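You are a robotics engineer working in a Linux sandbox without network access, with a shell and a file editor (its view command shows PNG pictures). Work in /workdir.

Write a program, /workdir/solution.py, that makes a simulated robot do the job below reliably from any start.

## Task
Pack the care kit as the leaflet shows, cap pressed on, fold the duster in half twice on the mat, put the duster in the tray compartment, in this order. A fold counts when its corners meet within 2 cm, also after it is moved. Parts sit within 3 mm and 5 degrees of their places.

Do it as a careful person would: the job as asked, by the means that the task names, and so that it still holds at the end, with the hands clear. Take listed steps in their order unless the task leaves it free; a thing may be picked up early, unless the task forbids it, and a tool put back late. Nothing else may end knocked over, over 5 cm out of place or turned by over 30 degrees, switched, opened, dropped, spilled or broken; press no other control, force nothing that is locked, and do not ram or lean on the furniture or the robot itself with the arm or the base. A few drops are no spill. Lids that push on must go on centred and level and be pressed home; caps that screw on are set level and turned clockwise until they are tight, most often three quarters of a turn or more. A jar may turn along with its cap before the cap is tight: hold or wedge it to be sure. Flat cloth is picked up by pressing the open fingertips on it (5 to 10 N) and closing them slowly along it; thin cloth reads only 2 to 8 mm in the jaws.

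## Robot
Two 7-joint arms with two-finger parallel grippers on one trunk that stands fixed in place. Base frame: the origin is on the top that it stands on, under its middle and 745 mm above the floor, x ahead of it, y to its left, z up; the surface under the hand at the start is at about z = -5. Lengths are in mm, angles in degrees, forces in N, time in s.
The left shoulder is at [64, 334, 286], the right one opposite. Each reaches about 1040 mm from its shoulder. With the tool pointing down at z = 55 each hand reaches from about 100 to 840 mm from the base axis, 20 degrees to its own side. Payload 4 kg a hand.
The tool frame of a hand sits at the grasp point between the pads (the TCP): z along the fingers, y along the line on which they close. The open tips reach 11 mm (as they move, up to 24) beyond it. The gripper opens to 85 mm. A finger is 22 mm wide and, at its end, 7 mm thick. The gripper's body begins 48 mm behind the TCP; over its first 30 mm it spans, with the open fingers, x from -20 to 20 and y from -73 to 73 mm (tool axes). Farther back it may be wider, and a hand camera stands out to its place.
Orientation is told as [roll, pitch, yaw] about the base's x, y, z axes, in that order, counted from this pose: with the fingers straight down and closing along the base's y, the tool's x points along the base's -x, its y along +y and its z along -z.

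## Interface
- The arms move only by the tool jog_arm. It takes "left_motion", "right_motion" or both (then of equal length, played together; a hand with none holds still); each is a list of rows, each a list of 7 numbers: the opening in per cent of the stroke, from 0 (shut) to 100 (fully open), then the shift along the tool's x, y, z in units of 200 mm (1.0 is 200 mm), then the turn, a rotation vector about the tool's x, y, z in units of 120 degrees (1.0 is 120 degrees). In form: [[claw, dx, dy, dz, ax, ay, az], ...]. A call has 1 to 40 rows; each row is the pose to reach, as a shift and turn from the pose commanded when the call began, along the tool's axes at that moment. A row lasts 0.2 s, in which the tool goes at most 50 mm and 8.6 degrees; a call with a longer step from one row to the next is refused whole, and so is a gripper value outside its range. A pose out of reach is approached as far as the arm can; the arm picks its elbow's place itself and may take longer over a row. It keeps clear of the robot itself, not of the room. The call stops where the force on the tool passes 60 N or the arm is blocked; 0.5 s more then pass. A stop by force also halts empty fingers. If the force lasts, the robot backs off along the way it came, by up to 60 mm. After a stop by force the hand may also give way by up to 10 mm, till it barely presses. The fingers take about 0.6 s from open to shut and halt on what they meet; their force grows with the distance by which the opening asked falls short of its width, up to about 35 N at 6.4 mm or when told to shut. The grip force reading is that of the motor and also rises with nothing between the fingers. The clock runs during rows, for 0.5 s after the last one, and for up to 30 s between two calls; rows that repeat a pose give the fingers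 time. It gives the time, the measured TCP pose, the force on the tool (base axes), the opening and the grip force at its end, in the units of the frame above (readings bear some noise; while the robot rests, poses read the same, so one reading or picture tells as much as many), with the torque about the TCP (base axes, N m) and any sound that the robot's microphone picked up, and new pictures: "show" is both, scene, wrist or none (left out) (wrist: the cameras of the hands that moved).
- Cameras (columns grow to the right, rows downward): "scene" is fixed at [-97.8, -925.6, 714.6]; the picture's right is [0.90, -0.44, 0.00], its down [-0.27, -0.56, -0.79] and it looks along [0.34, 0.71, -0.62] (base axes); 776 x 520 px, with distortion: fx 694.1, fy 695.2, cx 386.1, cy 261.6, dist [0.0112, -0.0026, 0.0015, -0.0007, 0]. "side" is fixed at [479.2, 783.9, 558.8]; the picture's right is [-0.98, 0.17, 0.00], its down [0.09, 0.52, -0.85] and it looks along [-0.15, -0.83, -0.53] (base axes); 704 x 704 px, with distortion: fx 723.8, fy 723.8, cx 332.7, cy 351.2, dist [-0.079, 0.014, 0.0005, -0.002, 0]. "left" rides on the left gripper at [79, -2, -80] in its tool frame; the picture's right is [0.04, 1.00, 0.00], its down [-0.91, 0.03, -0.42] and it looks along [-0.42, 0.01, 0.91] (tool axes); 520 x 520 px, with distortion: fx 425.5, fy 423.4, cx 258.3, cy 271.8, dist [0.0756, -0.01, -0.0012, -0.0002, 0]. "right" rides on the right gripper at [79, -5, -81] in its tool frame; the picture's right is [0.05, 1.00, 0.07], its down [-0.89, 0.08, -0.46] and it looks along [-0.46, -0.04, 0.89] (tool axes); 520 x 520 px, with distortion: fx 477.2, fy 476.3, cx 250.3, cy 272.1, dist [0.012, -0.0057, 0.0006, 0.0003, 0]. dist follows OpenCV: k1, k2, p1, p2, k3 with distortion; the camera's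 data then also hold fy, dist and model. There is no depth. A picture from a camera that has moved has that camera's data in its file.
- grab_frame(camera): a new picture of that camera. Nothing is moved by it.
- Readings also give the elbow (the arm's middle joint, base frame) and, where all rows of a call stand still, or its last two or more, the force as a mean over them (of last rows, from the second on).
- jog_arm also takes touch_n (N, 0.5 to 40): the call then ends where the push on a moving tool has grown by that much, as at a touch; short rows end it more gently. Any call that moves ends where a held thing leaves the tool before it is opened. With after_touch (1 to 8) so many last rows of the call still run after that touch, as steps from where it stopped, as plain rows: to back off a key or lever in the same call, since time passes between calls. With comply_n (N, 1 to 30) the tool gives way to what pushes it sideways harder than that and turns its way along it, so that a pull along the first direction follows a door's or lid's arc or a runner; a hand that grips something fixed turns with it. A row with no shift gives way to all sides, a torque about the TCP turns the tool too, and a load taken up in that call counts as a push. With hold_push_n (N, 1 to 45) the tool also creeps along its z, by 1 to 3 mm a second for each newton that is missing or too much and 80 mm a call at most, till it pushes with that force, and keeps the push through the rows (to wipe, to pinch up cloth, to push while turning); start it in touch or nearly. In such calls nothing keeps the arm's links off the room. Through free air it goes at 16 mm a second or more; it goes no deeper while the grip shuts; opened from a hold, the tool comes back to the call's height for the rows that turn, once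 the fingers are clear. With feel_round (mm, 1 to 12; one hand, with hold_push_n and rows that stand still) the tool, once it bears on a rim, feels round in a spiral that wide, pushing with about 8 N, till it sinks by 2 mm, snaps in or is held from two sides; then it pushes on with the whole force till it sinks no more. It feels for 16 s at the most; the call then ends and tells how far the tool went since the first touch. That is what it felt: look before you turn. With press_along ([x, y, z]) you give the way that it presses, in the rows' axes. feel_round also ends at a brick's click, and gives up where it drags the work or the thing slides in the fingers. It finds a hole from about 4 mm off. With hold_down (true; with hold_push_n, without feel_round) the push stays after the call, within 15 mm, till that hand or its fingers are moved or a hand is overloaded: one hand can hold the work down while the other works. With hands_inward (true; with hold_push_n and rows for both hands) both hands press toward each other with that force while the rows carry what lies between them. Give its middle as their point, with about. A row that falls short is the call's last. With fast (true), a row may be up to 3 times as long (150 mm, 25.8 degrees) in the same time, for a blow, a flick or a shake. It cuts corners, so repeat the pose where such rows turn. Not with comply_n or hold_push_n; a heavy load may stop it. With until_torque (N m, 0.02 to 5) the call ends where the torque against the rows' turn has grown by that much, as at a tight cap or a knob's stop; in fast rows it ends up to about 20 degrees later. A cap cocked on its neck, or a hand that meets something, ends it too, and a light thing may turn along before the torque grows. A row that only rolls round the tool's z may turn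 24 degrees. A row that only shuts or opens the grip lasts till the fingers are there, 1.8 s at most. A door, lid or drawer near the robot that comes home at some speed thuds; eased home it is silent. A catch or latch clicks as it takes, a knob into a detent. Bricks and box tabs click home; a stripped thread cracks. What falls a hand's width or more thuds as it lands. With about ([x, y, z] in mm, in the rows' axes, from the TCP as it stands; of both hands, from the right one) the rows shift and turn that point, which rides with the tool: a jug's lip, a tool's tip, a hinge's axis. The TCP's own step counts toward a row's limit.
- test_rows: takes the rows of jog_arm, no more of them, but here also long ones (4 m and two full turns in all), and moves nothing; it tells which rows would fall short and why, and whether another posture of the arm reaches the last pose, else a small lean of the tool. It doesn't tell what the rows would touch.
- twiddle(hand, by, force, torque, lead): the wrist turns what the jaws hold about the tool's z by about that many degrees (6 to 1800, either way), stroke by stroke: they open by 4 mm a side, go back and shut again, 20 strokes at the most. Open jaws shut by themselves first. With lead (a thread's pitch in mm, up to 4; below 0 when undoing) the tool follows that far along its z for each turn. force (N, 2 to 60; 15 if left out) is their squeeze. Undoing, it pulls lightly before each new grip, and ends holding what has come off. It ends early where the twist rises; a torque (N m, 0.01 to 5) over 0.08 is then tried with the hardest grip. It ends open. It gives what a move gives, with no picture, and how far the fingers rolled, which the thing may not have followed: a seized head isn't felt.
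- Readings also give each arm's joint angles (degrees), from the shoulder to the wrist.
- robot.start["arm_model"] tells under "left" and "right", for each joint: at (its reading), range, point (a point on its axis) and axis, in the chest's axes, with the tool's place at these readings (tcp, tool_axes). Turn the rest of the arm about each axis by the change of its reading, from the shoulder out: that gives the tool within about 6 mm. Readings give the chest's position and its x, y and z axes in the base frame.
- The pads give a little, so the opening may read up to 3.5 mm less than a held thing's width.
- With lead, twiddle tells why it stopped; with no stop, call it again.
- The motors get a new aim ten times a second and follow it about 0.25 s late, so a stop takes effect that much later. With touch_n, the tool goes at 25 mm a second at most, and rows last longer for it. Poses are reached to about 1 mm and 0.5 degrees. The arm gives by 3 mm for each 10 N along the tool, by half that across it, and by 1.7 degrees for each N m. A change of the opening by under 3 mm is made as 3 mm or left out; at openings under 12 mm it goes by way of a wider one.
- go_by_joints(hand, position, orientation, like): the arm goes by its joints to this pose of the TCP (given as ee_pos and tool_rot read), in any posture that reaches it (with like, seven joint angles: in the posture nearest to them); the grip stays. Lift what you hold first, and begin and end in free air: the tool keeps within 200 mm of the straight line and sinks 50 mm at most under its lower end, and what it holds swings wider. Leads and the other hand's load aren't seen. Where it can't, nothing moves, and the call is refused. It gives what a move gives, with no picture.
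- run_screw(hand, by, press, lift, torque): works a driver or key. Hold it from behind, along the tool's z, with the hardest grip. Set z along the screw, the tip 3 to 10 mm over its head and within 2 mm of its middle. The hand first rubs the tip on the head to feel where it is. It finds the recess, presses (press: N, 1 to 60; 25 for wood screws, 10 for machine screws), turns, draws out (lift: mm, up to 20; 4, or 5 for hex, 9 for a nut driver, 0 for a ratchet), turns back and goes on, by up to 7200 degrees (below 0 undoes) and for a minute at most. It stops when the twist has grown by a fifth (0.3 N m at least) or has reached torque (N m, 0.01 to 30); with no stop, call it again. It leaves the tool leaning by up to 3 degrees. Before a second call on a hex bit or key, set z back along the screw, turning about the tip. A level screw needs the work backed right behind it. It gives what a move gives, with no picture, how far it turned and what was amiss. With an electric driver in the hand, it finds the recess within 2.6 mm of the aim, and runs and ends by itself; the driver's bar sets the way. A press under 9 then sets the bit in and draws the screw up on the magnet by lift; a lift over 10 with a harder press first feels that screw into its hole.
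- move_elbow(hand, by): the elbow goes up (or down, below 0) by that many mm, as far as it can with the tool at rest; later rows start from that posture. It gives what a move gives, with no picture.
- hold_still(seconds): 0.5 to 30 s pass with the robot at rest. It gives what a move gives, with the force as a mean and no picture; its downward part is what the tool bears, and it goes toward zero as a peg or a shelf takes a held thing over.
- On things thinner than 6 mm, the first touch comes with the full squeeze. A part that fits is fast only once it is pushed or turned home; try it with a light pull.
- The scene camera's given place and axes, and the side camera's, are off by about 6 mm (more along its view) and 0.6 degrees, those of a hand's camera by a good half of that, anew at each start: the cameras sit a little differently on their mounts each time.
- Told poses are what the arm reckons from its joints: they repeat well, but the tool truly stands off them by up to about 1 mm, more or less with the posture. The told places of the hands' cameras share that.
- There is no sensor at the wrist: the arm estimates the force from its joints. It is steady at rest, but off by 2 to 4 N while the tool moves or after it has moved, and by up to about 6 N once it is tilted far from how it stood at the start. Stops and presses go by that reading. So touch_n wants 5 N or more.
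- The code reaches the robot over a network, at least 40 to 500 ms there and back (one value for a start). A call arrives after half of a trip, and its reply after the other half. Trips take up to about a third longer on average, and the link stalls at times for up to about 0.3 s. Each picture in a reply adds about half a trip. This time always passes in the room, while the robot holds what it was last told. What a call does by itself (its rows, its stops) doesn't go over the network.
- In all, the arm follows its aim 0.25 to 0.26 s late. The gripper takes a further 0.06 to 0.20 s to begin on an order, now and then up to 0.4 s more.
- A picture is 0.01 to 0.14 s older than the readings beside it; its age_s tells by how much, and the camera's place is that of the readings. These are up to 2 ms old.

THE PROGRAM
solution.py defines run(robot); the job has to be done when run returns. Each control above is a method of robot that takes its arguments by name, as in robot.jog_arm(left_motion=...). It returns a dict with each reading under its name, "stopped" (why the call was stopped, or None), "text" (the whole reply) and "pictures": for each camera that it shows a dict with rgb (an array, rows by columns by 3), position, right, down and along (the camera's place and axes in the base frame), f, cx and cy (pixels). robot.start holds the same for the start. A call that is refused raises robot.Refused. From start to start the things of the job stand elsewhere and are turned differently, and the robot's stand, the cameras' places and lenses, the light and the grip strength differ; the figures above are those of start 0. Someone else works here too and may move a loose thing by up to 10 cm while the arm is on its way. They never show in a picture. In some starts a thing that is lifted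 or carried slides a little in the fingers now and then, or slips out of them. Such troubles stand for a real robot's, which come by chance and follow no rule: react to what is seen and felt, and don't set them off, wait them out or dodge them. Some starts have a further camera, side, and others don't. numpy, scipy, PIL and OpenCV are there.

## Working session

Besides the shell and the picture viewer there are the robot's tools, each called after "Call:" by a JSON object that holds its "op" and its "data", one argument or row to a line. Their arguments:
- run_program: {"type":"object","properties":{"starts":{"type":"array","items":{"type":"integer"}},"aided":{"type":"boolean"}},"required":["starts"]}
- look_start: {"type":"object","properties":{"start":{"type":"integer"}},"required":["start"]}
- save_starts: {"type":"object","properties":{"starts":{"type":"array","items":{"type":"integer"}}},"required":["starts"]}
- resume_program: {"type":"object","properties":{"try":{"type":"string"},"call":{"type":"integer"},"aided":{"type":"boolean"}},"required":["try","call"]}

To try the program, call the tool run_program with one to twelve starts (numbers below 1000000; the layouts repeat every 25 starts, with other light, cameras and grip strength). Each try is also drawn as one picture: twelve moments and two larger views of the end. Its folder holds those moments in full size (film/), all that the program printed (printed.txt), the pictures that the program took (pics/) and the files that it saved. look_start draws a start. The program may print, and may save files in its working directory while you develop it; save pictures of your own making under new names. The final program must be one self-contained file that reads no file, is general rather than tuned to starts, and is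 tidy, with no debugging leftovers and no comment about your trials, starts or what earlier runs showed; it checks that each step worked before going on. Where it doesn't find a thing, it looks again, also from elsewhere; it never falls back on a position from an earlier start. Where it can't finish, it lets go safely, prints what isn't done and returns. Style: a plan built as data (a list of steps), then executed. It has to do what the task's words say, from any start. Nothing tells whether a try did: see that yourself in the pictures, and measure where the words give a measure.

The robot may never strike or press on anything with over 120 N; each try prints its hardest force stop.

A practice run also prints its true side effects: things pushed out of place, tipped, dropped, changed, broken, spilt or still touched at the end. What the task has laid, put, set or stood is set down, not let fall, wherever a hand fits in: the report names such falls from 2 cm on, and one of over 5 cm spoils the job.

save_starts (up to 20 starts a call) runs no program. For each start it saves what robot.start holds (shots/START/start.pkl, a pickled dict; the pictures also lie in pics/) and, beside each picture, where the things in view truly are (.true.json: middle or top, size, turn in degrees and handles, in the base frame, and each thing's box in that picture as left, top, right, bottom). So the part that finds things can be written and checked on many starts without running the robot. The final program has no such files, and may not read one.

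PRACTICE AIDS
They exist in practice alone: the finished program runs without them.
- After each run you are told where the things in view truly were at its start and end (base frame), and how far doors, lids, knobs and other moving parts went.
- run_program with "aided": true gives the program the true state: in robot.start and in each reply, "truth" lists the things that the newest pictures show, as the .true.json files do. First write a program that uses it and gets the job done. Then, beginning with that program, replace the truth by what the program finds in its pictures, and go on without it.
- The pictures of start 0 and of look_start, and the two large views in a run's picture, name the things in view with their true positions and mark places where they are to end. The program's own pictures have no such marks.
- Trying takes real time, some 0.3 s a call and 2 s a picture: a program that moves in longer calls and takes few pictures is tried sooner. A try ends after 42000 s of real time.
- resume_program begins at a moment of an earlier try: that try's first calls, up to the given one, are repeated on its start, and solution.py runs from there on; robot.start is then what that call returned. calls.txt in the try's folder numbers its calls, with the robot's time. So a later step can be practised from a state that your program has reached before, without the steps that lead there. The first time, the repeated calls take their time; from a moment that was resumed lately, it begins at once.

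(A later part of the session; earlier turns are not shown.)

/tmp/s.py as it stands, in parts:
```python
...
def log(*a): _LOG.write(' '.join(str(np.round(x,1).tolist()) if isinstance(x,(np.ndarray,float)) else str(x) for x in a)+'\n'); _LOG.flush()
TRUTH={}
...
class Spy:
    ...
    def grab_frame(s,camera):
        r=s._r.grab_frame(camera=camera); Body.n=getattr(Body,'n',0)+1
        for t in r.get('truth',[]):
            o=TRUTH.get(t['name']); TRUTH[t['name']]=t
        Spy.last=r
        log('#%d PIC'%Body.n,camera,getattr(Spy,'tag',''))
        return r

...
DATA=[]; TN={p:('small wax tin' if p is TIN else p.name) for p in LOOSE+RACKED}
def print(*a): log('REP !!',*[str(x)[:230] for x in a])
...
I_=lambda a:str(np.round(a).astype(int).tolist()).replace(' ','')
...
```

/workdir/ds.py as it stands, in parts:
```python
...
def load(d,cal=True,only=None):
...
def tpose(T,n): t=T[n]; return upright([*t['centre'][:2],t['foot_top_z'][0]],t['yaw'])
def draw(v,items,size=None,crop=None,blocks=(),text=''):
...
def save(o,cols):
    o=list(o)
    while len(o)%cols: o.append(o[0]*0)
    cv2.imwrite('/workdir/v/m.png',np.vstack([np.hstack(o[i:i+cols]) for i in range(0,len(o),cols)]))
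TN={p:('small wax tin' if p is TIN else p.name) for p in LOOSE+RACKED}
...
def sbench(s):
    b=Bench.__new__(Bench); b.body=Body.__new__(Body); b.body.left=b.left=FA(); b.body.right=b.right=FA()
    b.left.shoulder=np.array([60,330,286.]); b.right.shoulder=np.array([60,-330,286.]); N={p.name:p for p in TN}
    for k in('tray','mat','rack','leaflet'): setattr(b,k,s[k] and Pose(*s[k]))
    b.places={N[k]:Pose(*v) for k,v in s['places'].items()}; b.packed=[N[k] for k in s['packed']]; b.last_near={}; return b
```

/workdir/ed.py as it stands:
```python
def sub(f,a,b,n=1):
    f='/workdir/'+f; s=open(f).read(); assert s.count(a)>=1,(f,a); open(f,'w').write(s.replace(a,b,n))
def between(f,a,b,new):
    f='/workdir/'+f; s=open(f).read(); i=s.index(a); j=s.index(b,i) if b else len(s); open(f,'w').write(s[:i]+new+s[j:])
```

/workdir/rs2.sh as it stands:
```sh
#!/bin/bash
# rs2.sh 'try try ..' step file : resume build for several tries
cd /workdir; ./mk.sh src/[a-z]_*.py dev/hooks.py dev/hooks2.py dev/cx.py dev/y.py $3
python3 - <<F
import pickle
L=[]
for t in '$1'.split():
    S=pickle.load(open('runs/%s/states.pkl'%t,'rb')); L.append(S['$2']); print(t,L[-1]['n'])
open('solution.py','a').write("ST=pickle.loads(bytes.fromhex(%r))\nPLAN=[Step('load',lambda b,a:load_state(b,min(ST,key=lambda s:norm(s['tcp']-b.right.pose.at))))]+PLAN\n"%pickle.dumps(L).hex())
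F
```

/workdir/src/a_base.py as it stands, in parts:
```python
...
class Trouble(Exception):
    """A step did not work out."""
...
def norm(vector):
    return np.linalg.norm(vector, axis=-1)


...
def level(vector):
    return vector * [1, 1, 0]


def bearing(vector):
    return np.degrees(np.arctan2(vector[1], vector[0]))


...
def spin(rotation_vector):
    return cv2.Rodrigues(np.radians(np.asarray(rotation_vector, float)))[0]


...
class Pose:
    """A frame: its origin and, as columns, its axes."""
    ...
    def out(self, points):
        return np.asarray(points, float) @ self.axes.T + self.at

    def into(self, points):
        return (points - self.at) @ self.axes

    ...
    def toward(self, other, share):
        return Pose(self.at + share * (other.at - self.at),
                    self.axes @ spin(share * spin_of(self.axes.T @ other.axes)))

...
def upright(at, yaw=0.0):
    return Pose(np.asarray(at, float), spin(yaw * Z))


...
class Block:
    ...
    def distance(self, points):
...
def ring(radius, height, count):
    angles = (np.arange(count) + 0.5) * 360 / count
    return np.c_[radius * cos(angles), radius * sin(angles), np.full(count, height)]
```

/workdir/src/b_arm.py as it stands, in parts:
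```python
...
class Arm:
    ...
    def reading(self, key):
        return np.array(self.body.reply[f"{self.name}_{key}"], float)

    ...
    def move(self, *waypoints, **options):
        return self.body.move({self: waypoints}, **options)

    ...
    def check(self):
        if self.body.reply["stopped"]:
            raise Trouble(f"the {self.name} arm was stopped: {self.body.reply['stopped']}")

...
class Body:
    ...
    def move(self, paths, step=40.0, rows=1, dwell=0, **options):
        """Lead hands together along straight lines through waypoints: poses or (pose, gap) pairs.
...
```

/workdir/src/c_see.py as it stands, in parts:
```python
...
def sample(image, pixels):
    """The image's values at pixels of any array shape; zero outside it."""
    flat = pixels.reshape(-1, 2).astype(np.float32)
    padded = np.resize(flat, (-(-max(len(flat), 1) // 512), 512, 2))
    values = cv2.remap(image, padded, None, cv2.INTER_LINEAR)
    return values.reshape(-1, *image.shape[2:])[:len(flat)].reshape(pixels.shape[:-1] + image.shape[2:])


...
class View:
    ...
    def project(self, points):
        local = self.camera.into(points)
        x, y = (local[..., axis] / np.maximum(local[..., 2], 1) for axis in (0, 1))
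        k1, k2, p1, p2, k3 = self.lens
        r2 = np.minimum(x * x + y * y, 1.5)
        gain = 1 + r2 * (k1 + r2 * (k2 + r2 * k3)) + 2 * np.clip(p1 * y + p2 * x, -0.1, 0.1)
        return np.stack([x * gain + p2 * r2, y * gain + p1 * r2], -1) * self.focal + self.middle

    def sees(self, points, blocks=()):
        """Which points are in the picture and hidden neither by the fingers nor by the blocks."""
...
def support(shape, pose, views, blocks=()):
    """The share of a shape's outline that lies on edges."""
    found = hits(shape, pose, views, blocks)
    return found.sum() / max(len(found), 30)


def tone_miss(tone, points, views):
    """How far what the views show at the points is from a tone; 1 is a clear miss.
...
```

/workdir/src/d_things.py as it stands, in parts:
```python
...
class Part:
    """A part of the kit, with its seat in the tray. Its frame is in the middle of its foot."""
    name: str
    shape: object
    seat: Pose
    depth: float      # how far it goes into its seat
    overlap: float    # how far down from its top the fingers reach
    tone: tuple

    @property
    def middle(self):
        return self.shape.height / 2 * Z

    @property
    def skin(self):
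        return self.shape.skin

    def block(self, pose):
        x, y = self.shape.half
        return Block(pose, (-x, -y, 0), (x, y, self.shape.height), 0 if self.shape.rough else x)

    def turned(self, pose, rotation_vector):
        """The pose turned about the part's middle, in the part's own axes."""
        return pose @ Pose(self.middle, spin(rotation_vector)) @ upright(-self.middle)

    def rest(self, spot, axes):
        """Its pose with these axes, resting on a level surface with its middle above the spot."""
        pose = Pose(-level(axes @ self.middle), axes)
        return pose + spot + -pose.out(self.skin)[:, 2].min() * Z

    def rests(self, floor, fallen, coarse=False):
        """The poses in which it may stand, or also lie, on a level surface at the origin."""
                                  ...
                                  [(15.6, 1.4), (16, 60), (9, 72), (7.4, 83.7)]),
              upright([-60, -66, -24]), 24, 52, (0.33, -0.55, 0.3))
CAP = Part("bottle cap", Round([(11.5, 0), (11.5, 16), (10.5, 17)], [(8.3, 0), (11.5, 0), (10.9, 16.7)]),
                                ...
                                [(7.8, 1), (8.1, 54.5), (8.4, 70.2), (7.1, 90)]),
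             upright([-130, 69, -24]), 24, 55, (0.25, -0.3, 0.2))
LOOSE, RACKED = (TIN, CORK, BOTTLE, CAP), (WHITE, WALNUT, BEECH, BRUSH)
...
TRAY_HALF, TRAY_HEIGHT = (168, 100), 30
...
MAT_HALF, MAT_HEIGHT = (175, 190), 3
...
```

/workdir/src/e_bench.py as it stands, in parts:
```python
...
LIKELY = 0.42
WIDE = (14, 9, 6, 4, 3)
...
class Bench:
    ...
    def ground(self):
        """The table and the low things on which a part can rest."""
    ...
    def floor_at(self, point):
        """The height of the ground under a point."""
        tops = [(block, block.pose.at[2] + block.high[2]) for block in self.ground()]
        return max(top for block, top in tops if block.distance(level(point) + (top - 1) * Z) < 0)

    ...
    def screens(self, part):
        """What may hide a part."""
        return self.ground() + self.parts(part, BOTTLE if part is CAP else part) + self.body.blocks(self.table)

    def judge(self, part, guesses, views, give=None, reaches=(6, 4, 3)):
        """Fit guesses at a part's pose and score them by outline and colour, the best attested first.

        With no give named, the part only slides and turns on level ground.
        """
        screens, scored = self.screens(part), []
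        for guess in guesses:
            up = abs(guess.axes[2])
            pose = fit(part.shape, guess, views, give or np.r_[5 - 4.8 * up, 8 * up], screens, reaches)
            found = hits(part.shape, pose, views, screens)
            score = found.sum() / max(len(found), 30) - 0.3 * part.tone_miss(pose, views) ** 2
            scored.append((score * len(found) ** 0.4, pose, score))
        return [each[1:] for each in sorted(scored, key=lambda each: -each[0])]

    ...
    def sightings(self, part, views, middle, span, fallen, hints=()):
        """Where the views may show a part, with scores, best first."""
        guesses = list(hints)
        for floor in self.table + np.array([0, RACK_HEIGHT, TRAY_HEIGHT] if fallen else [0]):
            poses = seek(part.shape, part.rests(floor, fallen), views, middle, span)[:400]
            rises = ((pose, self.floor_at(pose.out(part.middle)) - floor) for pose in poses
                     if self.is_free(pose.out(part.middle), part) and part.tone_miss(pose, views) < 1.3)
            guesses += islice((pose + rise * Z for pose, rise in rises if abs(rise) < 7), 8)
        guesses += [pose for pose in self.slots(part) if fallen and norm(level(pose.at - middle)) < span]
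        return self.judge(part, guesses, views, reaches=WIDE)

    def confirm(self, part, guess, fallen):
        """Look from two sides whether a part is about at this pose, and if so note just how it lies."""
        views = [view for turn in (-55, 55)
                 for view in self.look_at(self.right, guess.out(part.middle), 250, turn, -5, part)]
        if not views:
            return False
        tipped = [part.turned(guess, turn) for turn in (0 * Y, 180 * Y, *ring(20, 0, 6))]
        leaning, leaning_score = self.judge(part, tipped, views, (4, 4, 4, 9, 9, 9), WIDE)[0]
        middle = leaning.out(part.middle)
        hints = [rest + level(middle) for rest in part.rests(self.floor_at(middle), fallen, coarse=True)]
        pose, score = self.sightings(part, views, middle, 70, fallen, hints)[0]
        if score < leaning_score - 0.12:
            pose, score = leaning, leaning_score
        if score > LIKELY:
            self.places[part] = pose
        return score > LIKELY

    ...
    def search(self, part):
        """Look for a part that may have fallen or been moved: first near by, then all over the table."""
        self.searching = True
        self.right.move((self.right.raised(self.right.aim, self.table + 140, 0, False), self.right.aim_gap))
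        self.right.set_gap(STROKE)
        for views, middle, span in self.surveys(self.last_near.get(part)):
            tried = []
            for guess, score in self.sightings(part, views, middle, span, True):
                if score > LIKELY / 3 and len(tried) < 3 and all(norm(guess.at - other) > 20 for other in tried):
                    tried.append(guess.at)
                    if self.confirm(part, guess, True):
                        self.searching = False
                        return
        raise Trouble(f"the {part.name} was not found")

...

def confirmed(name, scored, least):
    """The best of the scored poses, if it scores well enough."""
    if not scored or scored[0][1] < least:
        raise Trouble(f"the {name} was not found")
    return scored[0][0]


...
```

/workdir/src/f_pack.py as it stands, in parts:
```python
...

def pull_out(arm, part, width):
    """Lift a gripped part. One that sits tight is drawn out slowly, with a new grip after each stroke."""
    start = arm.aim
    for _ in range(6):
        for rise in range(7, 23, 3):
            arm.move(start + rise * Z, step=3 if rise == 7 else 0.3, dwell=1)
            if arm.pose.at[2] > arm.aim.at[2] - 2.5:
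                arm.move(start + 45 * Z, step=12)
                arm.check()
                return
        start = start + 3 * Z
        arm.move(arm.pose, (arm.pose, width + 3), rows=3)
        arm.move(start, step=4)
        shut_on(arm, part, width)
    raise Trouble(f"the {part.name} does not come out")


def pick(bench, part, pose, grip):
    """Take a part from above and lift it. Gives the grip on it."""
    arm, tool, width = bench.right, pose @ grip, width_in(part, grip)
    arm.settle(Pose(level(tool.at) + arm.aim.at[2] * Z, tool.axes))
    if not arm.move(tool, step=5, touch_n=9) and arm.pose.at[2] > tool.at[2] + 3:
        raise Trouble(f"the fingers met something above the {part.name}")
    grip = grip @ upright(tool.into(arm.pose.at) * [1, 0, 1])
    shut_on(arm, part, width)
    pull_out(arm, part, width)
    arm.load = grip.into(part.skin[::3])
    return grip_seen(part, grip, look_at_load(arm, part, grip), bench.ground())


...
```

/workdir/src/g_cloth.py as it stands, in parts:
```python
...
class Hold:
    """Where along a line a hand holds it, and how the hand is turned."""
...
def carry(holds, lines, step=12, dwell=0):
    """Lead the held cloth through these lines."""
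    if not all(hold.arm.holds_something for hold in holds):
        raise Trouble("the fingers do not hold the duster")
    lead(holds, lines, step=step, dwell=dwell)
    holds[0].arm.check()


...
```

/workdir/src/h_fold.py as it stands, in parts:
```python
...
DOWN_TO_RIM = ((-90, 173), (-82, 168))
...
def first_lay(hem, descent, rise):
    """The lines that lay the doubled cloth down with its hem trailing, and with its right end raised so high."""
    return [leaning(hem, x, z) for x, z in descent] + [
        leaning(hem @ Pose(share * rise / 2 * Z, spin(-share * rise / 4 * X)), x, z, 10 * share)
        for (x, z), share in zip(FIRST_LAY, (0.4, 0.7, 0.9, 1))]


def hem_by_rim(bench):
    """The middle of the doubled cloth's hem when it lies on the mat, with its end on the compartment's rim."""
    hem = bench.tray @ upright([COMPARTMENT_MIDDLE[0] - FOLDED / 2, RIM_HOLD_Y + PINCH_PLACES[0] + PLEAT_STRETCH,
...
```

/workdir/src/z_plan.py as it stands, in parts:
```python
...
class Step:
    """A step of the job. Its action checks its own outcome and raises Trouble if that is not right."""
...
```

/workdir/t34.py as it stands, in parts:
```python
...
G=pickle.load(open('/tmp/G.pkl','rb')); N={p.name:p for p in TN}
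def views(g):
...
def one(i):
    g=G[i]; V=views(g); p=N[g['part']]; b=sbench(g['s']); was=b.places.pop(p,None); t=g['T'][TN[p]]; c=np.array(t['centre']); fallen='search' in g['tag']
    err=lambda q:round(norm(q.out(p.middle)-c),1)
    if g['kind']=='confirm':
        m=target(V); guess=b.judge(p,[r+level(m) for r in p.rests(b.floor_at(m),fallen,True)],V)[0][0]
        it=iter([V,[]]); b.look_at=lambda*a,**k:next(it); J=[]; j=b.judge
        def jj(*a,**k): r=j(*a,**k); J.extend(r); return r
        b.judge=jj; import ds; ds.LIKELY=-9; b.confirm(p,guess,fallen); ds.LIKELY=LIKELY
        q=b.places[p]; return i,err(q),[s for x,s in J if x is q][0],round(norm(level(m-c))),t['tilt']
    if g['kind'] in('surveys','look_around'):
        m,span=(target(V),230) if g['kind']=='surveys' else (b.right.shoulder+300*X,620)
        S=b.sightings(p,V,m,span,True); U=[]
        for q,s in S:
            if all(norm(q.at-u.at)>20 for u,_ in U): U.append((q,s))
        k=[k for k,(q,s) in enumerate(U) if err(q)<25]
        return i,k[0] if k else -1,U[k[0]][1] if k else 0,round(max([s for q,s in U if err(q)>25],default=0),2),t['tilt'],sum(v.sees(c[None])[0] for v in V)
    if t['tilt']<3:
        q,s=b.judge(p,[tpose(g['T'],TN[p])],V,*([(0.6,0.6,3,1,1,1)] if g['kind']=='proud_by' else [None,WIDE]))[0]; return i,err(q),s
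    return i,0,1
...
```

```bash
cd /workdir && python3 - <<'E'
from ed import *
sub('src/d_things.py','''    def rest(self, spot, axes):''','''    def propped(self, pose):
        """The pose, either way round, tipped a little about one end or the other, but not into the ground."""
        poses = [start @ Pose(end, spin(turn)) @ upright(-end) for start in (pose, self.turned(pose, 180 * Y))
                 for end in (0 * Z, 2 * self.middle) for turn in ring(18, 0, 6)]
        return [each for each in poses if each.out(self.middle)[2] > pose.out(self.middle)[2] - 3]

    def rest(self, spot, axes):''')
sub('src/e_bench.py','''        return self.judge(part, guesses, views, reaches=WIDE)
''','''        scored = distinct(part, self.judge(part, guesses, views, reaches=WIDE))
        guesses = [guess for pose, _ in scored[:3] if fallen for guess in part.propped(pose)]
        scored += [(pose, score - 0.1) for pose, score in self.judge(part, guesses, views, (4, 4, 4, 9, 9, 9), WIDE)]
        return distinct(part, sorted(scored, key=lambda each: -each[1]))
''')
between('src/e_bench.py','        tipped = [part.turned(guess','        if score > LIKELY:\n            self.places','''        middle = guess.out(part.middle)
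        hints = [rest + level(middle) for rest in part.rests(self.floor_at(middle), fallen, coarse=True)]
        pose, score = self.sightings(part, views, middle, 70, fallen, hints)[0]
''')
between('src/e_bench.py','            tried = []\n','        raise Trouble(f"the {part.name} was not found")','''            for guess, score in self.sightings(part, views, middle, span, True)[:3]:
                if score > LIKELY / 3 and self.confirm(part, guess, True):
                    self.searching = False
                    return
''')
sub('src/e_bench.py','def confirmed(','''def distinct(part, scored):
    """The scored poses of a part, less those that lie close to an earlier one."""
    middles = [pose.out(part.middle) for pose, _ in scored]
    return [each for index, each in enumerate(scored) if all(norm(middles[index] - other) > 20 for other in middles[:index])]


def confirmed(''')
E
python3 - <<'E'
s=open('/workdir/t34.py').read()
s=s.replace("J=[]; j=b.judge","J=[]; j=b.sightings").replace("b.judge=jj","b.sightings=jj")
open('/workdir/t34.py','w').write(s)
E
export OMP_NUM_THREADS=1 OPENBLAS_NUM_THREADS=1; (time python3 t34.py confirm,surveys,look_around,approach,proud_by) > /tmp/o.txt 2>&1; tail -50 /tmp/o.txt
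```

```text
confirm
  wax tin 47 low [0.67 0.67 0.68 0.68] med 0.76 | bad 0
  cork block 50 low [0.87 0.88 0.88 0.89] med 0.94 | bad 0
  oil bottle 61 low [0.45 0.46 0.46 0.46] med 0.59 | bad 1 560:e347 0.29(347,0)
  bottle cap 53 low [0.71 0.72 0.74 0.74] med 0.80 | bad 13 583:e1007 0.36(665,90) 585:e1006 0.26(676,90) 576:e1013 0.21(676,90) 584:e994 0.14(695,90) 574:e1012 0.11(695,90)
  walnut wax stick 1 low [0.82] med 0.82 | bad 0
  beech wax stick 3 low [0.67 0.72 0.81] med 0.72 | bad 0
  wax brush 2 low [0.54 0.7 ] med 0.62 | bad 14 894:e13 0.44(34,109) 887:e14 0.32(36,109) 878:e197 0.20(196,109) 877:e128 0.19(120,109) 886:e36 0.18(35,109)
surveys
  wax tin 187:r0 0.77/0.40 t0 v3; 816:r0 0.78/0.50 t0 v3;
  cork block 299:r0 0.90/0.40 t0 v3; 488:r0 0.82/0.48 t0 v3; 491:r0 0.96/0.38 t0 v3; 767:r0 0.96/0.30 t0 v3;
  oil bottle 194:r0 0.64/0.18 t0 v3; 443:r0 0.39/0.22 t90 v3; 445:r0 0.40/0.24 t90 v3; 447:r0 0.42/0.24 t90 v3; 516:r0 0.67/0.42 t0 v3; 662:r0 0.70/0.26 t0 v3; 665:r0 0.66/0.23 t0 v3; 823:r0 0.57/-0.11 t0 v3;
  bottle cap 280:r0 0.87/0.20 t0 v3; 521:r0 0.67/0.18 t180 v3; 524:r0 0.56/0.14 t90 v3; 570:r-1 0.00/0.48 t90 v0; 579:r-1 0.00/0.25 t90 v0; 588:r-1 0.00/0.33 t90 v0;
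  beech wax stick 427:r0 0.50/0.30 t0 v3;
  wax brush 803:r0 0.38/0.03 t1 v3; 876:r0 0.30/0.22 t109 v3; 888:r0 0.29/0.23 t109 v3; 895:r0 0.28/0.20 t109 v3;
look_around
  oil bottle 410:r0 0.45/0.20 t0 v2; 559:r0 0.55/0.33 t0 v4; 809:r0 0.53/0.15 t0 v4; 810:r0 0.50/0.13 t0 v4;
  bottle cap 572:r-1 0.00/0.30 t90 v3; 575:r-1 0.00/0.16 t90 v3; 581:r-1 0.00/0.26 t90 v3;
  wax brush 880:r-1 0.00/0.21 t109 v4; 884:r-1 0.00/0.29 t109 v5; 892:r-1 0.00/0.21 t109 v4;
approach
  wax tin 47 low [0.16 0.63 0.63 0.63] med 0.74 | bad 0
  cork block 45 low [0.84 0.84 0.85 0.86] med 0.94 | bad 0
  oil bottle 46 low [0.35 0.38 0.47 0.48] med 0.63 | bad 0
  bottle cap 47 low [0.42 0.63 0.65 0.68] med 0.80 | bad 0
  white wax stick 36 low [0.76 0.8  0.81 0.84] med 0.89 | bad 0
  walnut wax stick 40 low [0.58 0.59 0.61 0.68] med 0.78 | bad 0
  beech wax stick 38 low [0.6  0.68 0.72 0.75] med 0.86 | bad 0
  wax brush 44 low [0.49 0.52 0.55 0.55] med 0.68 | bad 1 65:e4 0.70()
proud_by
  wax tin 43 low [0.78 0.8  0.8  0.81] med 0.84 | bad 0
  cork block 39 low [0.8  0.89 0.89 0.9 ] med 0.93 | bad 0
  oil bottle 39 low [0.56 0.56 0.58 0.58] med 0.66 | bad 0
  bottle cap 45 low [0.8  0.81 0.82 0.82] med 0.86 | bad 0
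  white wax stick 36 low [0.63 0.64 0.66 0.66] med 0.73 | bad 0
  walnut wax stick 36 low [0.7  0.75 0.75 0.75] med 0.82 | bad 0
  beech wax stick 35 low [0.59 0.6  0.6  0.61] med 0.73 | bad 0
  wax brush 41 low [0.47 0.52 0.53 0.54] med 0.62 | bad 0

real	8m55.804s
user	17m4.163s
sys	0m5.075s
```

```bash
cd /workdir && cat > t36.py <<'E'
from t34 import *
def feats(points,V):
    o=[]
    for v in V:
        if v.sees(points).mean()>.7:
            c=sample(v.grain,v.project(points))[v.sees(points)]+3; m=c[:,:3].mean(1)
            o.append(np.c_[(c[:,0]-c[:,2])/3/m,np.log(m/np.median(v.soft[::8,::8])),c[:,3]/m,(c[:,0]+c[:,2]-2*c[:,1])/3/m])
    return o
def f(i):
    g=G[i]; p=N[g['part']]; t=g['T'][TN[p]]; V=views(g)
    if t['tilt']>3:
        if not 85<t['tilt']<95: return
        b=sbench(g['s']); b.places.pop(p,None); c=np.array(t['centre'])
        if c[2]<-100: return
        q,s=b.judge(p,[r+(c-r.out(p.middle)) for r in p.rests(0,True,True)[1:]],V)[0]
    else: q=tpose(g['T'],TN[p])
    core=np.vstack([p.middle+s*(p.skin-p.middle) for s in(.3,.7)])
    return i,t['tilt'],feats(q.out(core),V)
if __name__=='__main__':
    R=[r for r in Pool(2).map(f,range(len(G)),8) if r and r[2]]; R=[(G[i]['part'],G[i]['kind'],G[i]['d'],t,F) for i,t,F in R]; pickle.dump(R,open('/tmp/F.pkl','wb'))
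    for n in N:
        A=np.array([np.quantile(np.vstack(r[4]),[.25,.5,.75],axis=0) for r in R if r[0]==n])
        print(n[:8],N[n].tone)
        for j in range(4): print('   ','rb L sp mg'.split()[j],*[np.quantile(A[:,k,j],[.02,.5,.98]) for k in range(3)])
E
export OMP_NUM_THREADS=1 OPENBLAS_NUM_THREADS=1; python3 t36.py
```

```text
wax tin (0.0, 0.2, 0.15)
    rb [-0.02  0.01  0.05] [-0.01  0.02  0.06] [-0.01  0.03  0.07]
    L [-0.09  0.36  0.59] [0.41 0.65 0.9 ] [0.49 0.7  0.92]
    sp [0.03 0.07 0.14] [0.06 0.14 0.24] [0.26 0.36 0.51]
    mg [-0.13 -0.07  0.01] [-0.05 -0.01  0.05] [-0.04 -0.01  0.05]
cork blo (0.12, 0.15, 0.75)
    rb [0.07 0.11 0.17] [0.08 0.14 0.19] [0.1  0.16 0.24]
    L [-0.41  0.05  0.31] [-0.12  0.19  0.46] [-0.01  0.27  0.56]
    sp [0.56 0.72 0.76] [0.67 0.75 0.76] [0.73 0.75 0.76]
    mg [-0.06  0.    0.08] [-0.06  0.    0.08] [-0.05  0.01  0.09]
oil bott (0.33, -0.55, 0.3)
    rb [0.09 0.33 0.43] [0.23 0.37 0.51] [0.28 0.41 0.54]
    L [-1.01 -0.77 -0.13] [-0.83 -0.61  0.03] [-0.69 -0.44  0.39]
    sp [0.12 0.23 0.43] [0.16 0.29 0.54] [0.25 0.42 0.63]
    mg [-0.06  0.05  0.16] [-0.04  0.08  0.17] [-0.03  0.09  0.17]
bottle c (0.0, 0.5, 0.1)
    rb [-0.03  0.    0.05] [-0.03  0.01  0.06] [-0.03  0.01  0.06]
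    L [0.04 0.57 0.84] [0.25 0.61 0.87] [0.41 0.64 0.92]
    sp [0.03 0.06 0.13] [0.03 0.08 0.17] [0.04 0.11 0.32]
    mg [-0.04 -0.    0.03] [-0.04 -0.    0.03] [-0.04  0.    0.04]
white wa (0.03, 0.3, 0.15)
    rb [0.   0.05 0.1 ] [0.03 0.07 0.12] [0.04 0.08 0.14]
    L [-0.23 -0.    0.3 ] [-0.06  0.14  0.36] [0.03 0.33 0.49]
    sp [0.05 0.11 0.2 ] [0.07 0.14 0.23] [0.1  0.18 0.28]
    mg [-0.05 -0.01  0.04] [-0.05 -0.01  0.04] [-0.04 -0.    0.04]
walnut w (0.18, -0.9, 0.3)
    rb [0.13 0.2  0.26] [0.14 0.21 0.28] [0.15 0.22 0.28]
    L [-1.29 -1.12 -0.71] [-1.23 -0.96 -0.58] [-1.16 -0.85 -0.23]
    sp [0.13 0.3  0.61] [0.15 0.34 0.68] [0.2  0.41 0.73]
    mg [-0.02  0.06  0.13] [-0.01  0.06  0.14] [0.   0.08 0.15]
beech wa (0.25, -0.05, 0.2)
    rb [0.19 0.27 0.33] [0.2  0.28 0.35] [0.21 0.29 0.37]
    L [-0.5  -0.28  0.02] [-0.4  -0.15  0.15] [-0.31 -0.01  0.26]
    sp [0.08 0.14 0.27] [0.1  0.17 0.31] [0.13 0.22 0.38]
    mg [-0.04  0.05  0.13] [-0.03  0.06  0.14] [-0.02  0.06  0.15]
wax brus (0.25, -0.3, 0.2)
    rb [0.08 0.12 0.17] [0.11 0.17 0.31] [0.2  0.31 0.52]
    L [-0.89 -0.46 -0.2 ] [-0.57 -0.23  0.08] [-0.38 -0.08  0.16]
    sp [0.1  0.17 0.31] [0.14 0.23 0.39] [0.2  0.32 0.47]
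    mg [-0.08 -0.02  0.03] [-0.06 -0.    0.17] [0.05 0.18 0.37]
```

```bash
cd /workdir && cat > t35.py <<'E'
from t34 import *
o=[]
for i in (894,887,886):
    g=G[i]; V=views(g); p=N[g['part']]; b=sbench(g['s']); b.places.pop(p,None); c=np.array(g['T'][TN[p]]['centre']); m=c+[5,5,0]
    S=b.sightings(p,V,m,70,True,[r+level(m) for r in p.rests(b.floor_at(m),True,True)]); q=S[0][0]
    print(i,[(round(s,2),q.out(p.middle)-c,q.axes[:,2]) for q,s in S[:1]],p.tone_miss(q,V))
    o+=[draw(v,[(p.shape,q)],240,(c,65),b.screens(p),str(i)) for v in V]
save(o,6)
E
python3 t35.py | sed 's/np.float64//g'
```

```text
894 [((0.45), array([  0.94,  -4.61, -12.49]), array([1.  , 0.04, 0.  ]))] 0.3618881318314542
887 [((0.42), array([  0.69,  -3.87, -12.5 ]), array([1.  , 0.07, 0.  ]))] 0.4007136014297922
886 [((0.33), array([ -0.72,   6.65, -12.47]), array([-0.95, -0.33,  0.  ]))] 0.1774984019433778
```

View /workdir/v/m.png

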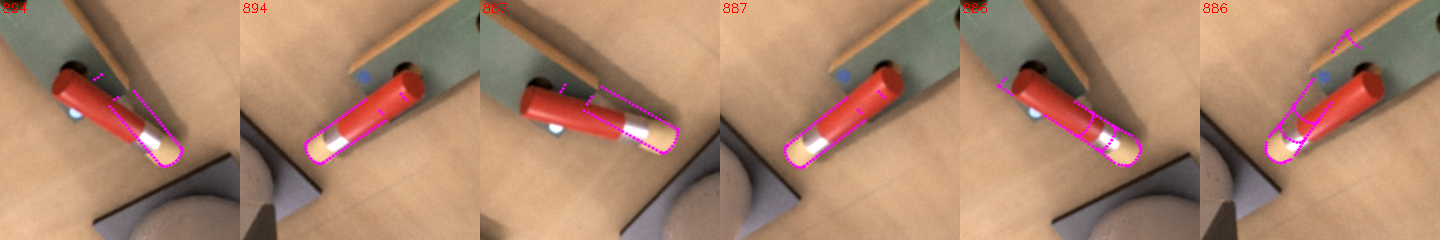

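```bash
cd /workdir && python3 - <<'E'
from ed import *
sub('src/e_bench.py','''            score = found.sum() / max(len(found), 30) - 0.3 * part.tone_miss(pose, views) ** 2
''','''            score = found.sum() / max(len(found), 30) + part.faint - 0.3 * part.tone_miss(pose, views) ** 2
            if abs(pose.axes[2, 2]) < 0.8:    # not in a hole, so no part of it can be below ground
                score -= max(np.mean(block.distance(pose.out(part.skin)) < -3) for block in self.ground())
''')
sub('src/d_things.py','''    tone: tuple
''','''    tone: tuple
    faint: float = 0  # the share of its outline that hardly shows
''')
sub('src/d_things.py','(0.33, -0.55, 0.3))','(0.37, -0.55, 0.3), 0.08)')
sub('src/d_things.py','(0.25, -0.3, 0.2))','(0.25, -0.3, 0.2), 0.08)')
E
python3 t35.py | sed 's/np.float64//g'
```

```text
894 [((0.27), array([ -1.18,   6.48, -12.49]), array([0.94, 0.34, 0.  ]))] 0.18984833482017704
887 [((0.27), array([-2.36,  7.29, -0.78]), array([-0.9 , -0.34, -0.29]))] 0.2668828934479835
886 [((0.25), array([35.04,  7.42,  5.59]), array([0.97, 0.25, 0.  ]))] 0.2616548693813541
```

```bash
cd /workdir && cat > t37.py <<'E'
from t34 import *
for i in (894,887,886):
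    g=G[i]; V=views(g); p=N[g['part']]; b=sbench(g['s']); b.places.pop(p,None); c=np.array(g['T'][TN[p]]['centre'])
    A=spin(192*Z)@spin(109*Y); t=Pose(c-A@p.middle,A)
    q,s=b.judge(p,[t],V,(4,4,4,9,9,9),WIDE)[0]; print(i,s,q.out(p.middle)-c,q.axes[:,2],support(p.shape,q,V,b.screens(p)))
    m=c+[5,5,0]; J=[]; j=b.judge
    def jj(*a,**k): r=j(*a,**k); J.append(r); return r
    b.judge=jj; b.sightings(p,V,m,70,True,[r+level(m) for r in p.rests(b.floor_at(m),True,True)])
    for r in (distinct(p,J[0]),J[1]): print('  ',len(r),*[(round(s,2),(q.out(p.middle)-c).round(),round(bearing(q.axes[:,2]))) for q,s in r[:3]])
E
python3 t37.py | sed 's/np.float64//g; s/array//g'
```

```text
894 0.5696503012645109 [ 0.1  -0.04  0.94] [-0.94 -0.15 -0.31] 0.638837572223968
   10 ((0.27), ([ -1.,   6., -12.]), 20) ((0.22), ([35.,  7.,  6.]), 14) ((0.15), ([37.,  5., 35.]), 0)
   48 ((0.36), ([-3.,  8.,  1.]), -158) ((0.28), ([31., 13., 33.]), -53) ((0.26), ([-3.,  7.,  1.]), 21)
887 0.5358477091121974 [0.02 0.01 1.04] [-0.94 -0.15 -0.31] 0.6202223927913019
   11 ((0.23), ([34.,  7.,  6.]), 14) ((0.27), ([ -1.,   6., -13.]), 19) ((0.21), ([36.,  5., 39.]), 0)
   48 ((0.37), ([-2.,  7., -1.]), -159) ((0.28), ([-3.,  6.,  1.]), 20) ((0.27), ([23.,  6., 39.]), -4)
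886 0.6054817699363099 [0.13 0.08 0.81] [-0.94 -0.15 -0.3 ] 0.662948276143772
   10 ((0.25), ([35.,  7.,  6.]), 14) ((0.25), ([ -1.,   7., -12.]), -161) ((0.16), ([35.,  6., 39.]), 0)
   48 ((0.34), ([-2.,  7.,  1.]), -159) ((0.26), ([33.,  5., 11.]), 9) ((0.26), ([-3.,  7.,  1.]), 21)
```

```bash
cd /workdir && python3 - <<'E'
from ed import *
between('src/e_bench.py','        guesses = [guess for pose, _ in scored[:3] if fallen','    def confirm(','''        for count, angle in ((3, 18), (1, 10)) if fallen else ():
            guesses = [guess for pose, _ in scored[:count] for guess in part.propped(pose, angle)]
            scored += [(pose, score - 0.1) for pose, score in self.judge(part, guesses, views, (4, 4, 4, 9, 9, 9), WIDE)]
            scored = distinct(part, sorted(scored, key=lambda each: -each[1]))
        return scored

''')
sub('src/d_things.py','def propped(self, pose):','def propped(self, pose, angle):')
sub('src/d_things.py','ring(18, 0, 6)','ring(angle, 0, 6)')
sub('src/d_things.py','tipped a little about','tipped by an angle about')
E
python3 t35.py | sed 's/np.float64//g'
```

```text
894 [((0.47), array([ 0.12, -0.04,  0.92]), array([-0.94, -0.15, -0.3 ]))] 0.7049700618780139
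887 [((0.46), array([0.01, 0.01, 1.05]), array([-0.94, -0.15, -0.31]))] 0.737034608215801
886 [((0.25), array([35.04,  7.42,  5.59]), array([0.97, 0.25, 0.  ]))] 0.2616548693813541
```

```bash
cd /workdir && diff -r old/src_073 src | grep -c '^[<>]'; python3 - <<'E'
from ed import *
between('src/f_pack.py','def pull_out(','def pick(','''def pull_out(arm, part):
    """Lift a gripped part. One that sits tight is drawn out slowly, by a steady pull that the pads can bear."""
    start, steady, pulls = arm.aim, np.clip(0.55 * arm.reading("finger_force"), 10, 18), [0]
    while len(pulls) < 70 and arm.pose.at[2] < start.at[2] + 36 and (len(pulls) < 3 or max(pulls[-2:]) > steady / 2):
        arm.move(arm.aim + 0.3 * (steady - pulls[-1]) * Z, rows=2, dwell=2)
        pulls.append(-arm.reading("force")[2])
    arm.move(start + 45 * Z, step=10, dwell=2)
    arm.check()
    if -arm.reading("force")[2] > 10:
        raise Trouble(f"the {part.name} does not come out")


''')
sub('src/f_pack.py','pull_out(arm, part, width)','pull_out(arm, part)')
E
grep -n "shut_on" src/*.py; cat dev/r5.py; cat sn.py; cat dev/cx.py | head -30
```

```text
81
src/f_pack.py:148:def shut_on(arm, part, width):
src/f_pack.py:190:    shut_on(arm, part, width)
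def side_pose(b,frame,target):
    a=b.left; a.aim_gap=0; blocks=b.blocks(a)
    for z,x,y,low,roll in product((70,100,130,170),(-25,-60,-90),(-190,-240),(70,0),range(0,360,20)):
        c=frame.out((x,y,z)); d=unit(frame.out(target)-low*Z-c); r=spin(roll*d)@unit(np.cross(d,Z)); p=Pose(c,np.c_[r,np.cross(d,r),d])@a.mount.inverse()
        if a.slack(p)>3 and frame.into(p.at)[0]<-25 and a.clearance([p,p+55*Z],blocks,0)>14:
            with suppress(Trouble): a.route(p,blocks); log('REP > side',x,y,z,low,roll); return p
def side_view(b,frame,at,target):
    b.left.set_gap(0); b.left.travel(side_pose(b,frame,target),b.blocks(b.left)); log("REP >",b.left.clearance([b.left.aim],b.blocks(b.left),80)); b.left.set_gap(80,4)
def snap(b,frame,name):
    v=b.left.look(); d=DATA[-1]; d['tag']='snap '+name; g=np.stack(np.meshgrid(np.linspace(-70,50,480),[-67.],np.linspace(55,-15,280),indexing='ij'),-1)[:,0].transpose(1,0,2)
    d['grid']=v.project(frame.out(g.reshape(-1,3)))[0 if isinstance(v.project(frame.at[None]),tuple) else slice(None)].reshape(280,480,-1)[...,:2].astype(np.float32)
SIDE=False
def exp(bench,a):
    bench.cloth = hem_by_rim(bench) @ upright([-3, DUSTER_HALF, 5])
    v=find_cloth(bench,SQUARE,330); bench.cloth_tone=np.median(yellowness(bench.cloth.out(SQUARE.spots), v))
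    if SIDE:
        def take(S,hold,crease):
            side_view(bench,crease,0,(0,-67,12))
            for k in range(1,len(S.stops)):
                _take(Scoop(S.lean,S.stops[k-1:k+1]),hold,crease); snap(bench,crease,'%s g%.1f'%(S.stops[k],hold.arm.gap))
            NOTE.append(hold.arm.gap)
        Scoop.take=take
    stow(bench,0); find_cloth(bench,SQUARE,330)
PLAN=[Step('exp',exp,(),1)]
import sys,pickle,cv2,numpy as np,glob
ims=[]
for r in sys.argv[1:]:
  for d in pickle.load(open(glob.glob(f'runs/{r}*')[0]+'/data.pkl','rb')):
    if 'grid' in d:
        im=cv2.remap(np.ascontiguousarray(cv2.imdecode(d['pic']['rgb'],1)[...,::-1]),d['grid'],None,cv2.INTER_CUBIC)
        for x in range(-60,50,10): cv2.line(im,((x+70)*4,217),((x+70)*4,223+6*(x==0)),(255,255,255))
        cv2.putText(im,d['tag'][5:],(3,270),0,.5,(255,255,255),1); ims.append(im)
ims+=[0*ims[0]]*(-len(ims)%3)
cv2.imwrite('v/m.png',np.vstack([np.hstack(ims[i:i+3]) for i in range(0,len(ims),3)]))

def corners(b,arm=None):
    (arm or b.right).look(); return np.array(TRUTH['duster']['own_corners'])
def spread(C): return round(max(norm(p-q) for p in C for q in C))
def rep(b,name,frame,arm=None):
    C=corners(b,arm); D=frame.into(C)
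    log('REP >',name,spread(C) if spread(C)<200 else '',str(np.round(D-(D.mean(0) if spread(C)<200 else 0)).astype(int).tolist()).replace(' ',''),'top',round(TRUTH['duster']['top_z']-b.mat.at[2])); return C
OV=OB=None; _os=overlap_seen
def overlap_seen(b): G_['OB']=b; G_['OV']=_os(b); return OV
_lo=lay_off
def lay_off(H,line,gap,*a):
    if gap==13: log('REP > overlap',OV,_os(OB),'lean',round(np.degrees(np.arccos(line.axes[2,2]))))
    _lo(H,line,gap,*a)
```

```bash
cd /workdir && python3 - <<'E'
from ed import *
between('src/f_pack.py','    start, steady, pulls = arm.aim','        arm.move(arm.aim + 0.3 *','''    start, steady = arm.aim, np.clip(0.55 * arm.reading("finger_force"), 10, 18)
    pulls = [steady, 0]
    while max(pulls[-4:]) > steady / 2 and len(pulls) < 70 and arm.pose.at[2] < start.at[2] + 36:
''')
E
cat > dev/r6.py <<'E'
def shot(b):
    for c in('scene','side'):
        with suppress(Exception):
            r=b.body.robot.grab_frame(camera=c); DATA.append(dict(tag=c,pic=r['pictures'][c],tray=(b.tray.at,b.tray.axes)))
    C=np.array(TRUTH['duster']['own_corners']); log('REP >',I_(b.tray.into(C)))
def exp(bench,a):
    for arm in(bench.left,bench.right): arm.aim_gap=0
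    holds=[Hold(bench.right,-116,90),Hold(bench.left,116,90)]
    L=first_lay(hem_by_rim(bench), DOWN_TO_RIM, TRAY_HEIGHT - MAT_HEIGHT)
    shot(bench)
    for l in (L[1],*[L[1].toward(L[2],s) for s in(.25,.5,.75,1)],L[3]): carry(holds,[l]); shot(bench)
    carry(holds,L[4:]); shot(bench)
PLAN=[Step('exp',exp,(),1)]
E
./rs2.sh 073_start48 'fold the duster in half' dev/r6.py
```

```text
073_start48 368
```

Call:
{"op": "resume_program", "data": {
  "try": "073_start48",
  "call": 393,
  "aided": true
}}

```text
start 48: the program ran to its end; ended at 738 s after 25 calls; force stops 0; side effects: ck duster is still touched; picture: runs/074_start48/film.png
truly, at the start (base frame, mm): small wax tin middle [323.0, -269.0, 5.0], turned -74.0 degrees; cork block middle [478.0, -354.0, 8.0], turned -57.0 degrees; oil bottle middle [193.0, -392.0, 33.0], turned -46.0 degrees; wax brush middle [233.0, -327.0, 40.0], turned -94.0 degrees; beech wax stick middle [283.0, -330.0, 25.0], turned -94.0 degrees; walnut wax stick middle [184.0, -324.0, 25.0], turned -94.0 degrees; white wax stick middle [333.0, -334.0, 25.0], turned -94.0 degrees; bottle cap middle [95.0, -235.0, -1.0], turned -36.0 degrees; duster middle [355.0, 242.0, -5.0], its own corners [[211.0, 371.0, -6.0], [221.0, 101.0, -6.0], [499.0, 111.0, -6.0], [488.0, 382.0, -6.0]], 99% lying open; mat top [343.0, 217.0, -6.0], turned -94.0 degrees; tray compartment top [394.0, -112.0, -3.0], turned -88.0 degrees; leaflet middle [623.0, -6.0, 123.0], turned -94.0 degrees; wooden tray middle [324.0, -115.0, 6.0], turned -88.0 degrees
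truly, at the end (base frame, mm): small wax tin middle [255.0, -58.0, 21.0], turned -81.0 degrees; cork block middle [269.0, -120.0, 20.0], turned 92.0 degrees; oil bottle middle [267.0, -183.0, 39.0], turned 40.0 degrees; wax brush middle [191.0, -51.0, 42.0], turned -31.0 degrees; beech wax stick middle [193.0, -96.0, 27.0], turned -29.0 degrees; walnut wax stick middle [194.0, -143.0, 27.0], turned -139.0 degrees; white wax stick middle [197.0, -189.0, 27.0], turned -57.0 degrees; bottle cap middle [267.0, -183.0, 77.0], turned -67.0 degrees; duster middle [381.0, 85.0, 5.0], its own corners [[308.0, 226.0, -6.0], [360.0, -6.0, 17.0], [351.0, -60.0, 20.0], [309.0, 207.0, -6.0]], 49% lying open; mat top [343.0, 217.0, -6.0], turned -94.0 degrees; tray compartment top [394.0, -112.0, -3.0], turned -88.0 degrees; leaflet middle [623.0, -6.0, 123.0], turned -94.0 degrees; wooden tray middle [324.0, -115.0, 6.0], turned -88.0 degrees
```

```bash
cd /workdir && grep 'REP >' runs/074_start48/log.txt; cat > fx.py <<'E'
import sys,pickle,cv2,numpy as np,glob
ims={}
for d in pickle.load(open(glob.glob(f'runs/{sys.argv[1]}*')[0]+'/data.pkl','rb')):
    if 'tray' in d:
        p=d['pic']; c=d['tray'][0]+d['tray'][1]@[-10,150,30]-p['position']; z=c@p['along']; u=np.array([c@p['right'],c@p['down']])/z*p['f']+[p['cx'],p['cy']]; k=150/(170*p['f']/z)
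        ims.setdefault(d['tag'],[]).append(cv2.warpAffine(p['rgb'][...,::-1],np.array([[k,0,150-k*u[0]],[0,k,150-k*u[1]]]),(300,300),flags=cv2.INTER_CUBIC))
I=eval(sys.argv[2])
cv2.imwrite('v/m.png',np.vstack([np.hstack([v[i] for i in I]) for v in ims.values()]))
E
python3 fx.py 074 '(0,2,3,5,6)'
```

```text
REP > [[-95,345,23],[-54,81,15],[-76,52,40],[-95,329,21]]
REP > [[-92,343,21],[-47,79,12],[-64,51,40],[-92,328,20]]
REP > [[-58,342,-3],[-17,78,3],[-34,50,20],[-58,326,-4]]
REP > [[-18,342,-26],[6,88,4],[-13,52,3],[-19,325,-26]]
REP > [[-18,345,-26],[11,91,5],[-18,64,3],[-14,326,-26]]
REP > [[-19,346,-26],[19,98,2],[-5,67,8],[-13,326,-26]]
REP > [[-17,345,-26],[25,105,-3],[7,64,12],[-10,324,-26]]
REP > [[-2,341,-26],[41,107,-3],[30,54,0],[-2,322,-26]]
```

View /workdir/v/m.png

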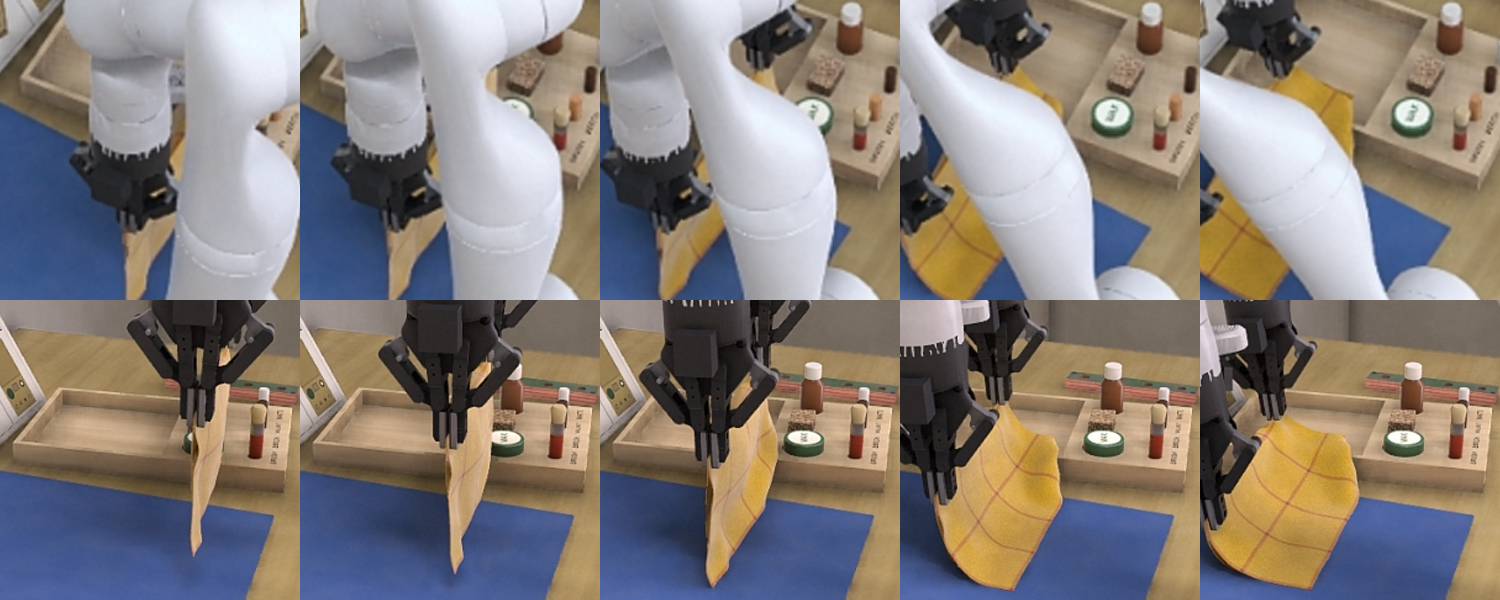

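```bash
cd /workdir && cat > t38.py <<'E'
import glob,re,numpy as np,sys
for f in sorted(glob.glob('runs/0[4-9]*/log.txt')+glob.glob('runs/1*/log.txt')):
    if f[5:8]<sys.argv[1]: continue
    L=open(f).read().split('\n'); H=[l for l in L if 'hold_push_n' in l]; o=[l for l in L if l.startswith('REP >  once') and '[[' in l]
    if len(H)<4 or not o: continue
    c=np.array(eval(re.search(r'\[\[.*?\]\]',o[0])[0]))
    def g(l): m=re.search(r'F (\[.*?\]) gap (\S+) (\S+)',l); F=eval(m[1]); return '%4.1f/%4.1f F%2.0f'%(float(m[2]),float(m[3]),F[2])
    out=[]
    for h,e in(('l',c[3]-c[0]),('r',c[2]-c[1])):
        J=[l for l in H if ' jog '+h in l]; G=[float(re.search(r'gap (\S+)',l)[1]) for l in J]
        if abs(G[0]-55.5)>1.8 or abs(e[0])>4 or len(J)>2: out.append(f'{h}: '+' | '.join(map(g,J[:3]))+f' e{e}')
    print(f[5:-8].replace('_start',':'),*out,end='\n' if out else ' ')
E
python3 t38.py 052
```

```text
052:0 r: 56.0/ 2.2 F 9 | 27.2/ 2.5 F 8 e[ 7 -3]
052:12 052:21 052:3 052:5 052:6 052:8 054:27 r: 55.4/ 2.0 F 8 | 28.4/ 2.9 F 9 e[73 37]
054:34 r: 55.6/ 0.9 F 8 | 27.3/ 2.3 F 8 e[ 8 -5]
054:35 054:38 054:39 054:43 r: 55.6/ 1.3 F 8 | 28.0/ 2.3 F 8 e[14 -7]
065:28 r: 55.6/ 1.3 F 8 | 28.8/ 2.5 F 8 e[ 8 -2]
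065:29 065:30 065:32 065:33 065:36 065:37 065:41 065:42 065:44 r: 55.6/ 1.0 F 8 | 28.8/ 2.9 F 8 e[7 0]
066:0 r: 55.5/ 1.9 F 9 | 27.6/ 3.0 F 8 e[ 9 -6]
066:12 066:14 066:17 r: 55.7/ 1.1 F 7 | 28.3/ 3.9 F 8 e[ 7 -4]
066:19 l: 55.6/ 1.5 F 8 | 27.6/ 3.4 F 7 e[ 7 -1] r: 55.6/ 1.6 F 8 | 28.0/ 2.0 F 8 e[11 -2]
066:20 066:22 r: 55.7/ 1.3 F 8 | 27.9/ 2.0 F 7 e[ 7 -4]
066:5 l: 55.7/ 0.7 F 6 | 25.2/ 2.0 F 9 e[6 0]
066:6 066:9 070:0 l: 56.0/ 1.5 F 8 | 27.2/ 2.9 F 8 e[ 6 -3] r: 56.0/ 2.3 F 8 | 27.2/ 3.1 F 8 e[10 -4]
070:12 r: 55.6/ 1.1 F 9 | 27.6/ 3.1 F 8 e[ 7 -5]
070:14 070:19 l: 55.6/ 1.7 F 9 | 28.4/ 3.4 F 8 e[11 -2]
070:5 r: 55.7/ 1.2 F 8 | 27.1/ 2.1 F 8 e[12 -4]
073:45 073:46 073:47 l: 55.7/ 0.8 F 9 | 45.6/ 0.1 F 1 | 26.4/ 3.2 F 7 e[ 1 -1] r: 55.2/ 0.9 F 8 | 42.7/ 0.8 F 3 | 27.1/ 3.3 F 7 e[ 1 -1]
073:48 r: 48.6/ 6.2 F14 | 26.9/ 2.4 F 8 e[-12 -47]
073:49 073:51 l: 56.1/ 1.8 F 7 | 26.4/ 2.6 F 7 e[ 6 -2]
073:52 073:59 073:60 073:64 073:68 
```

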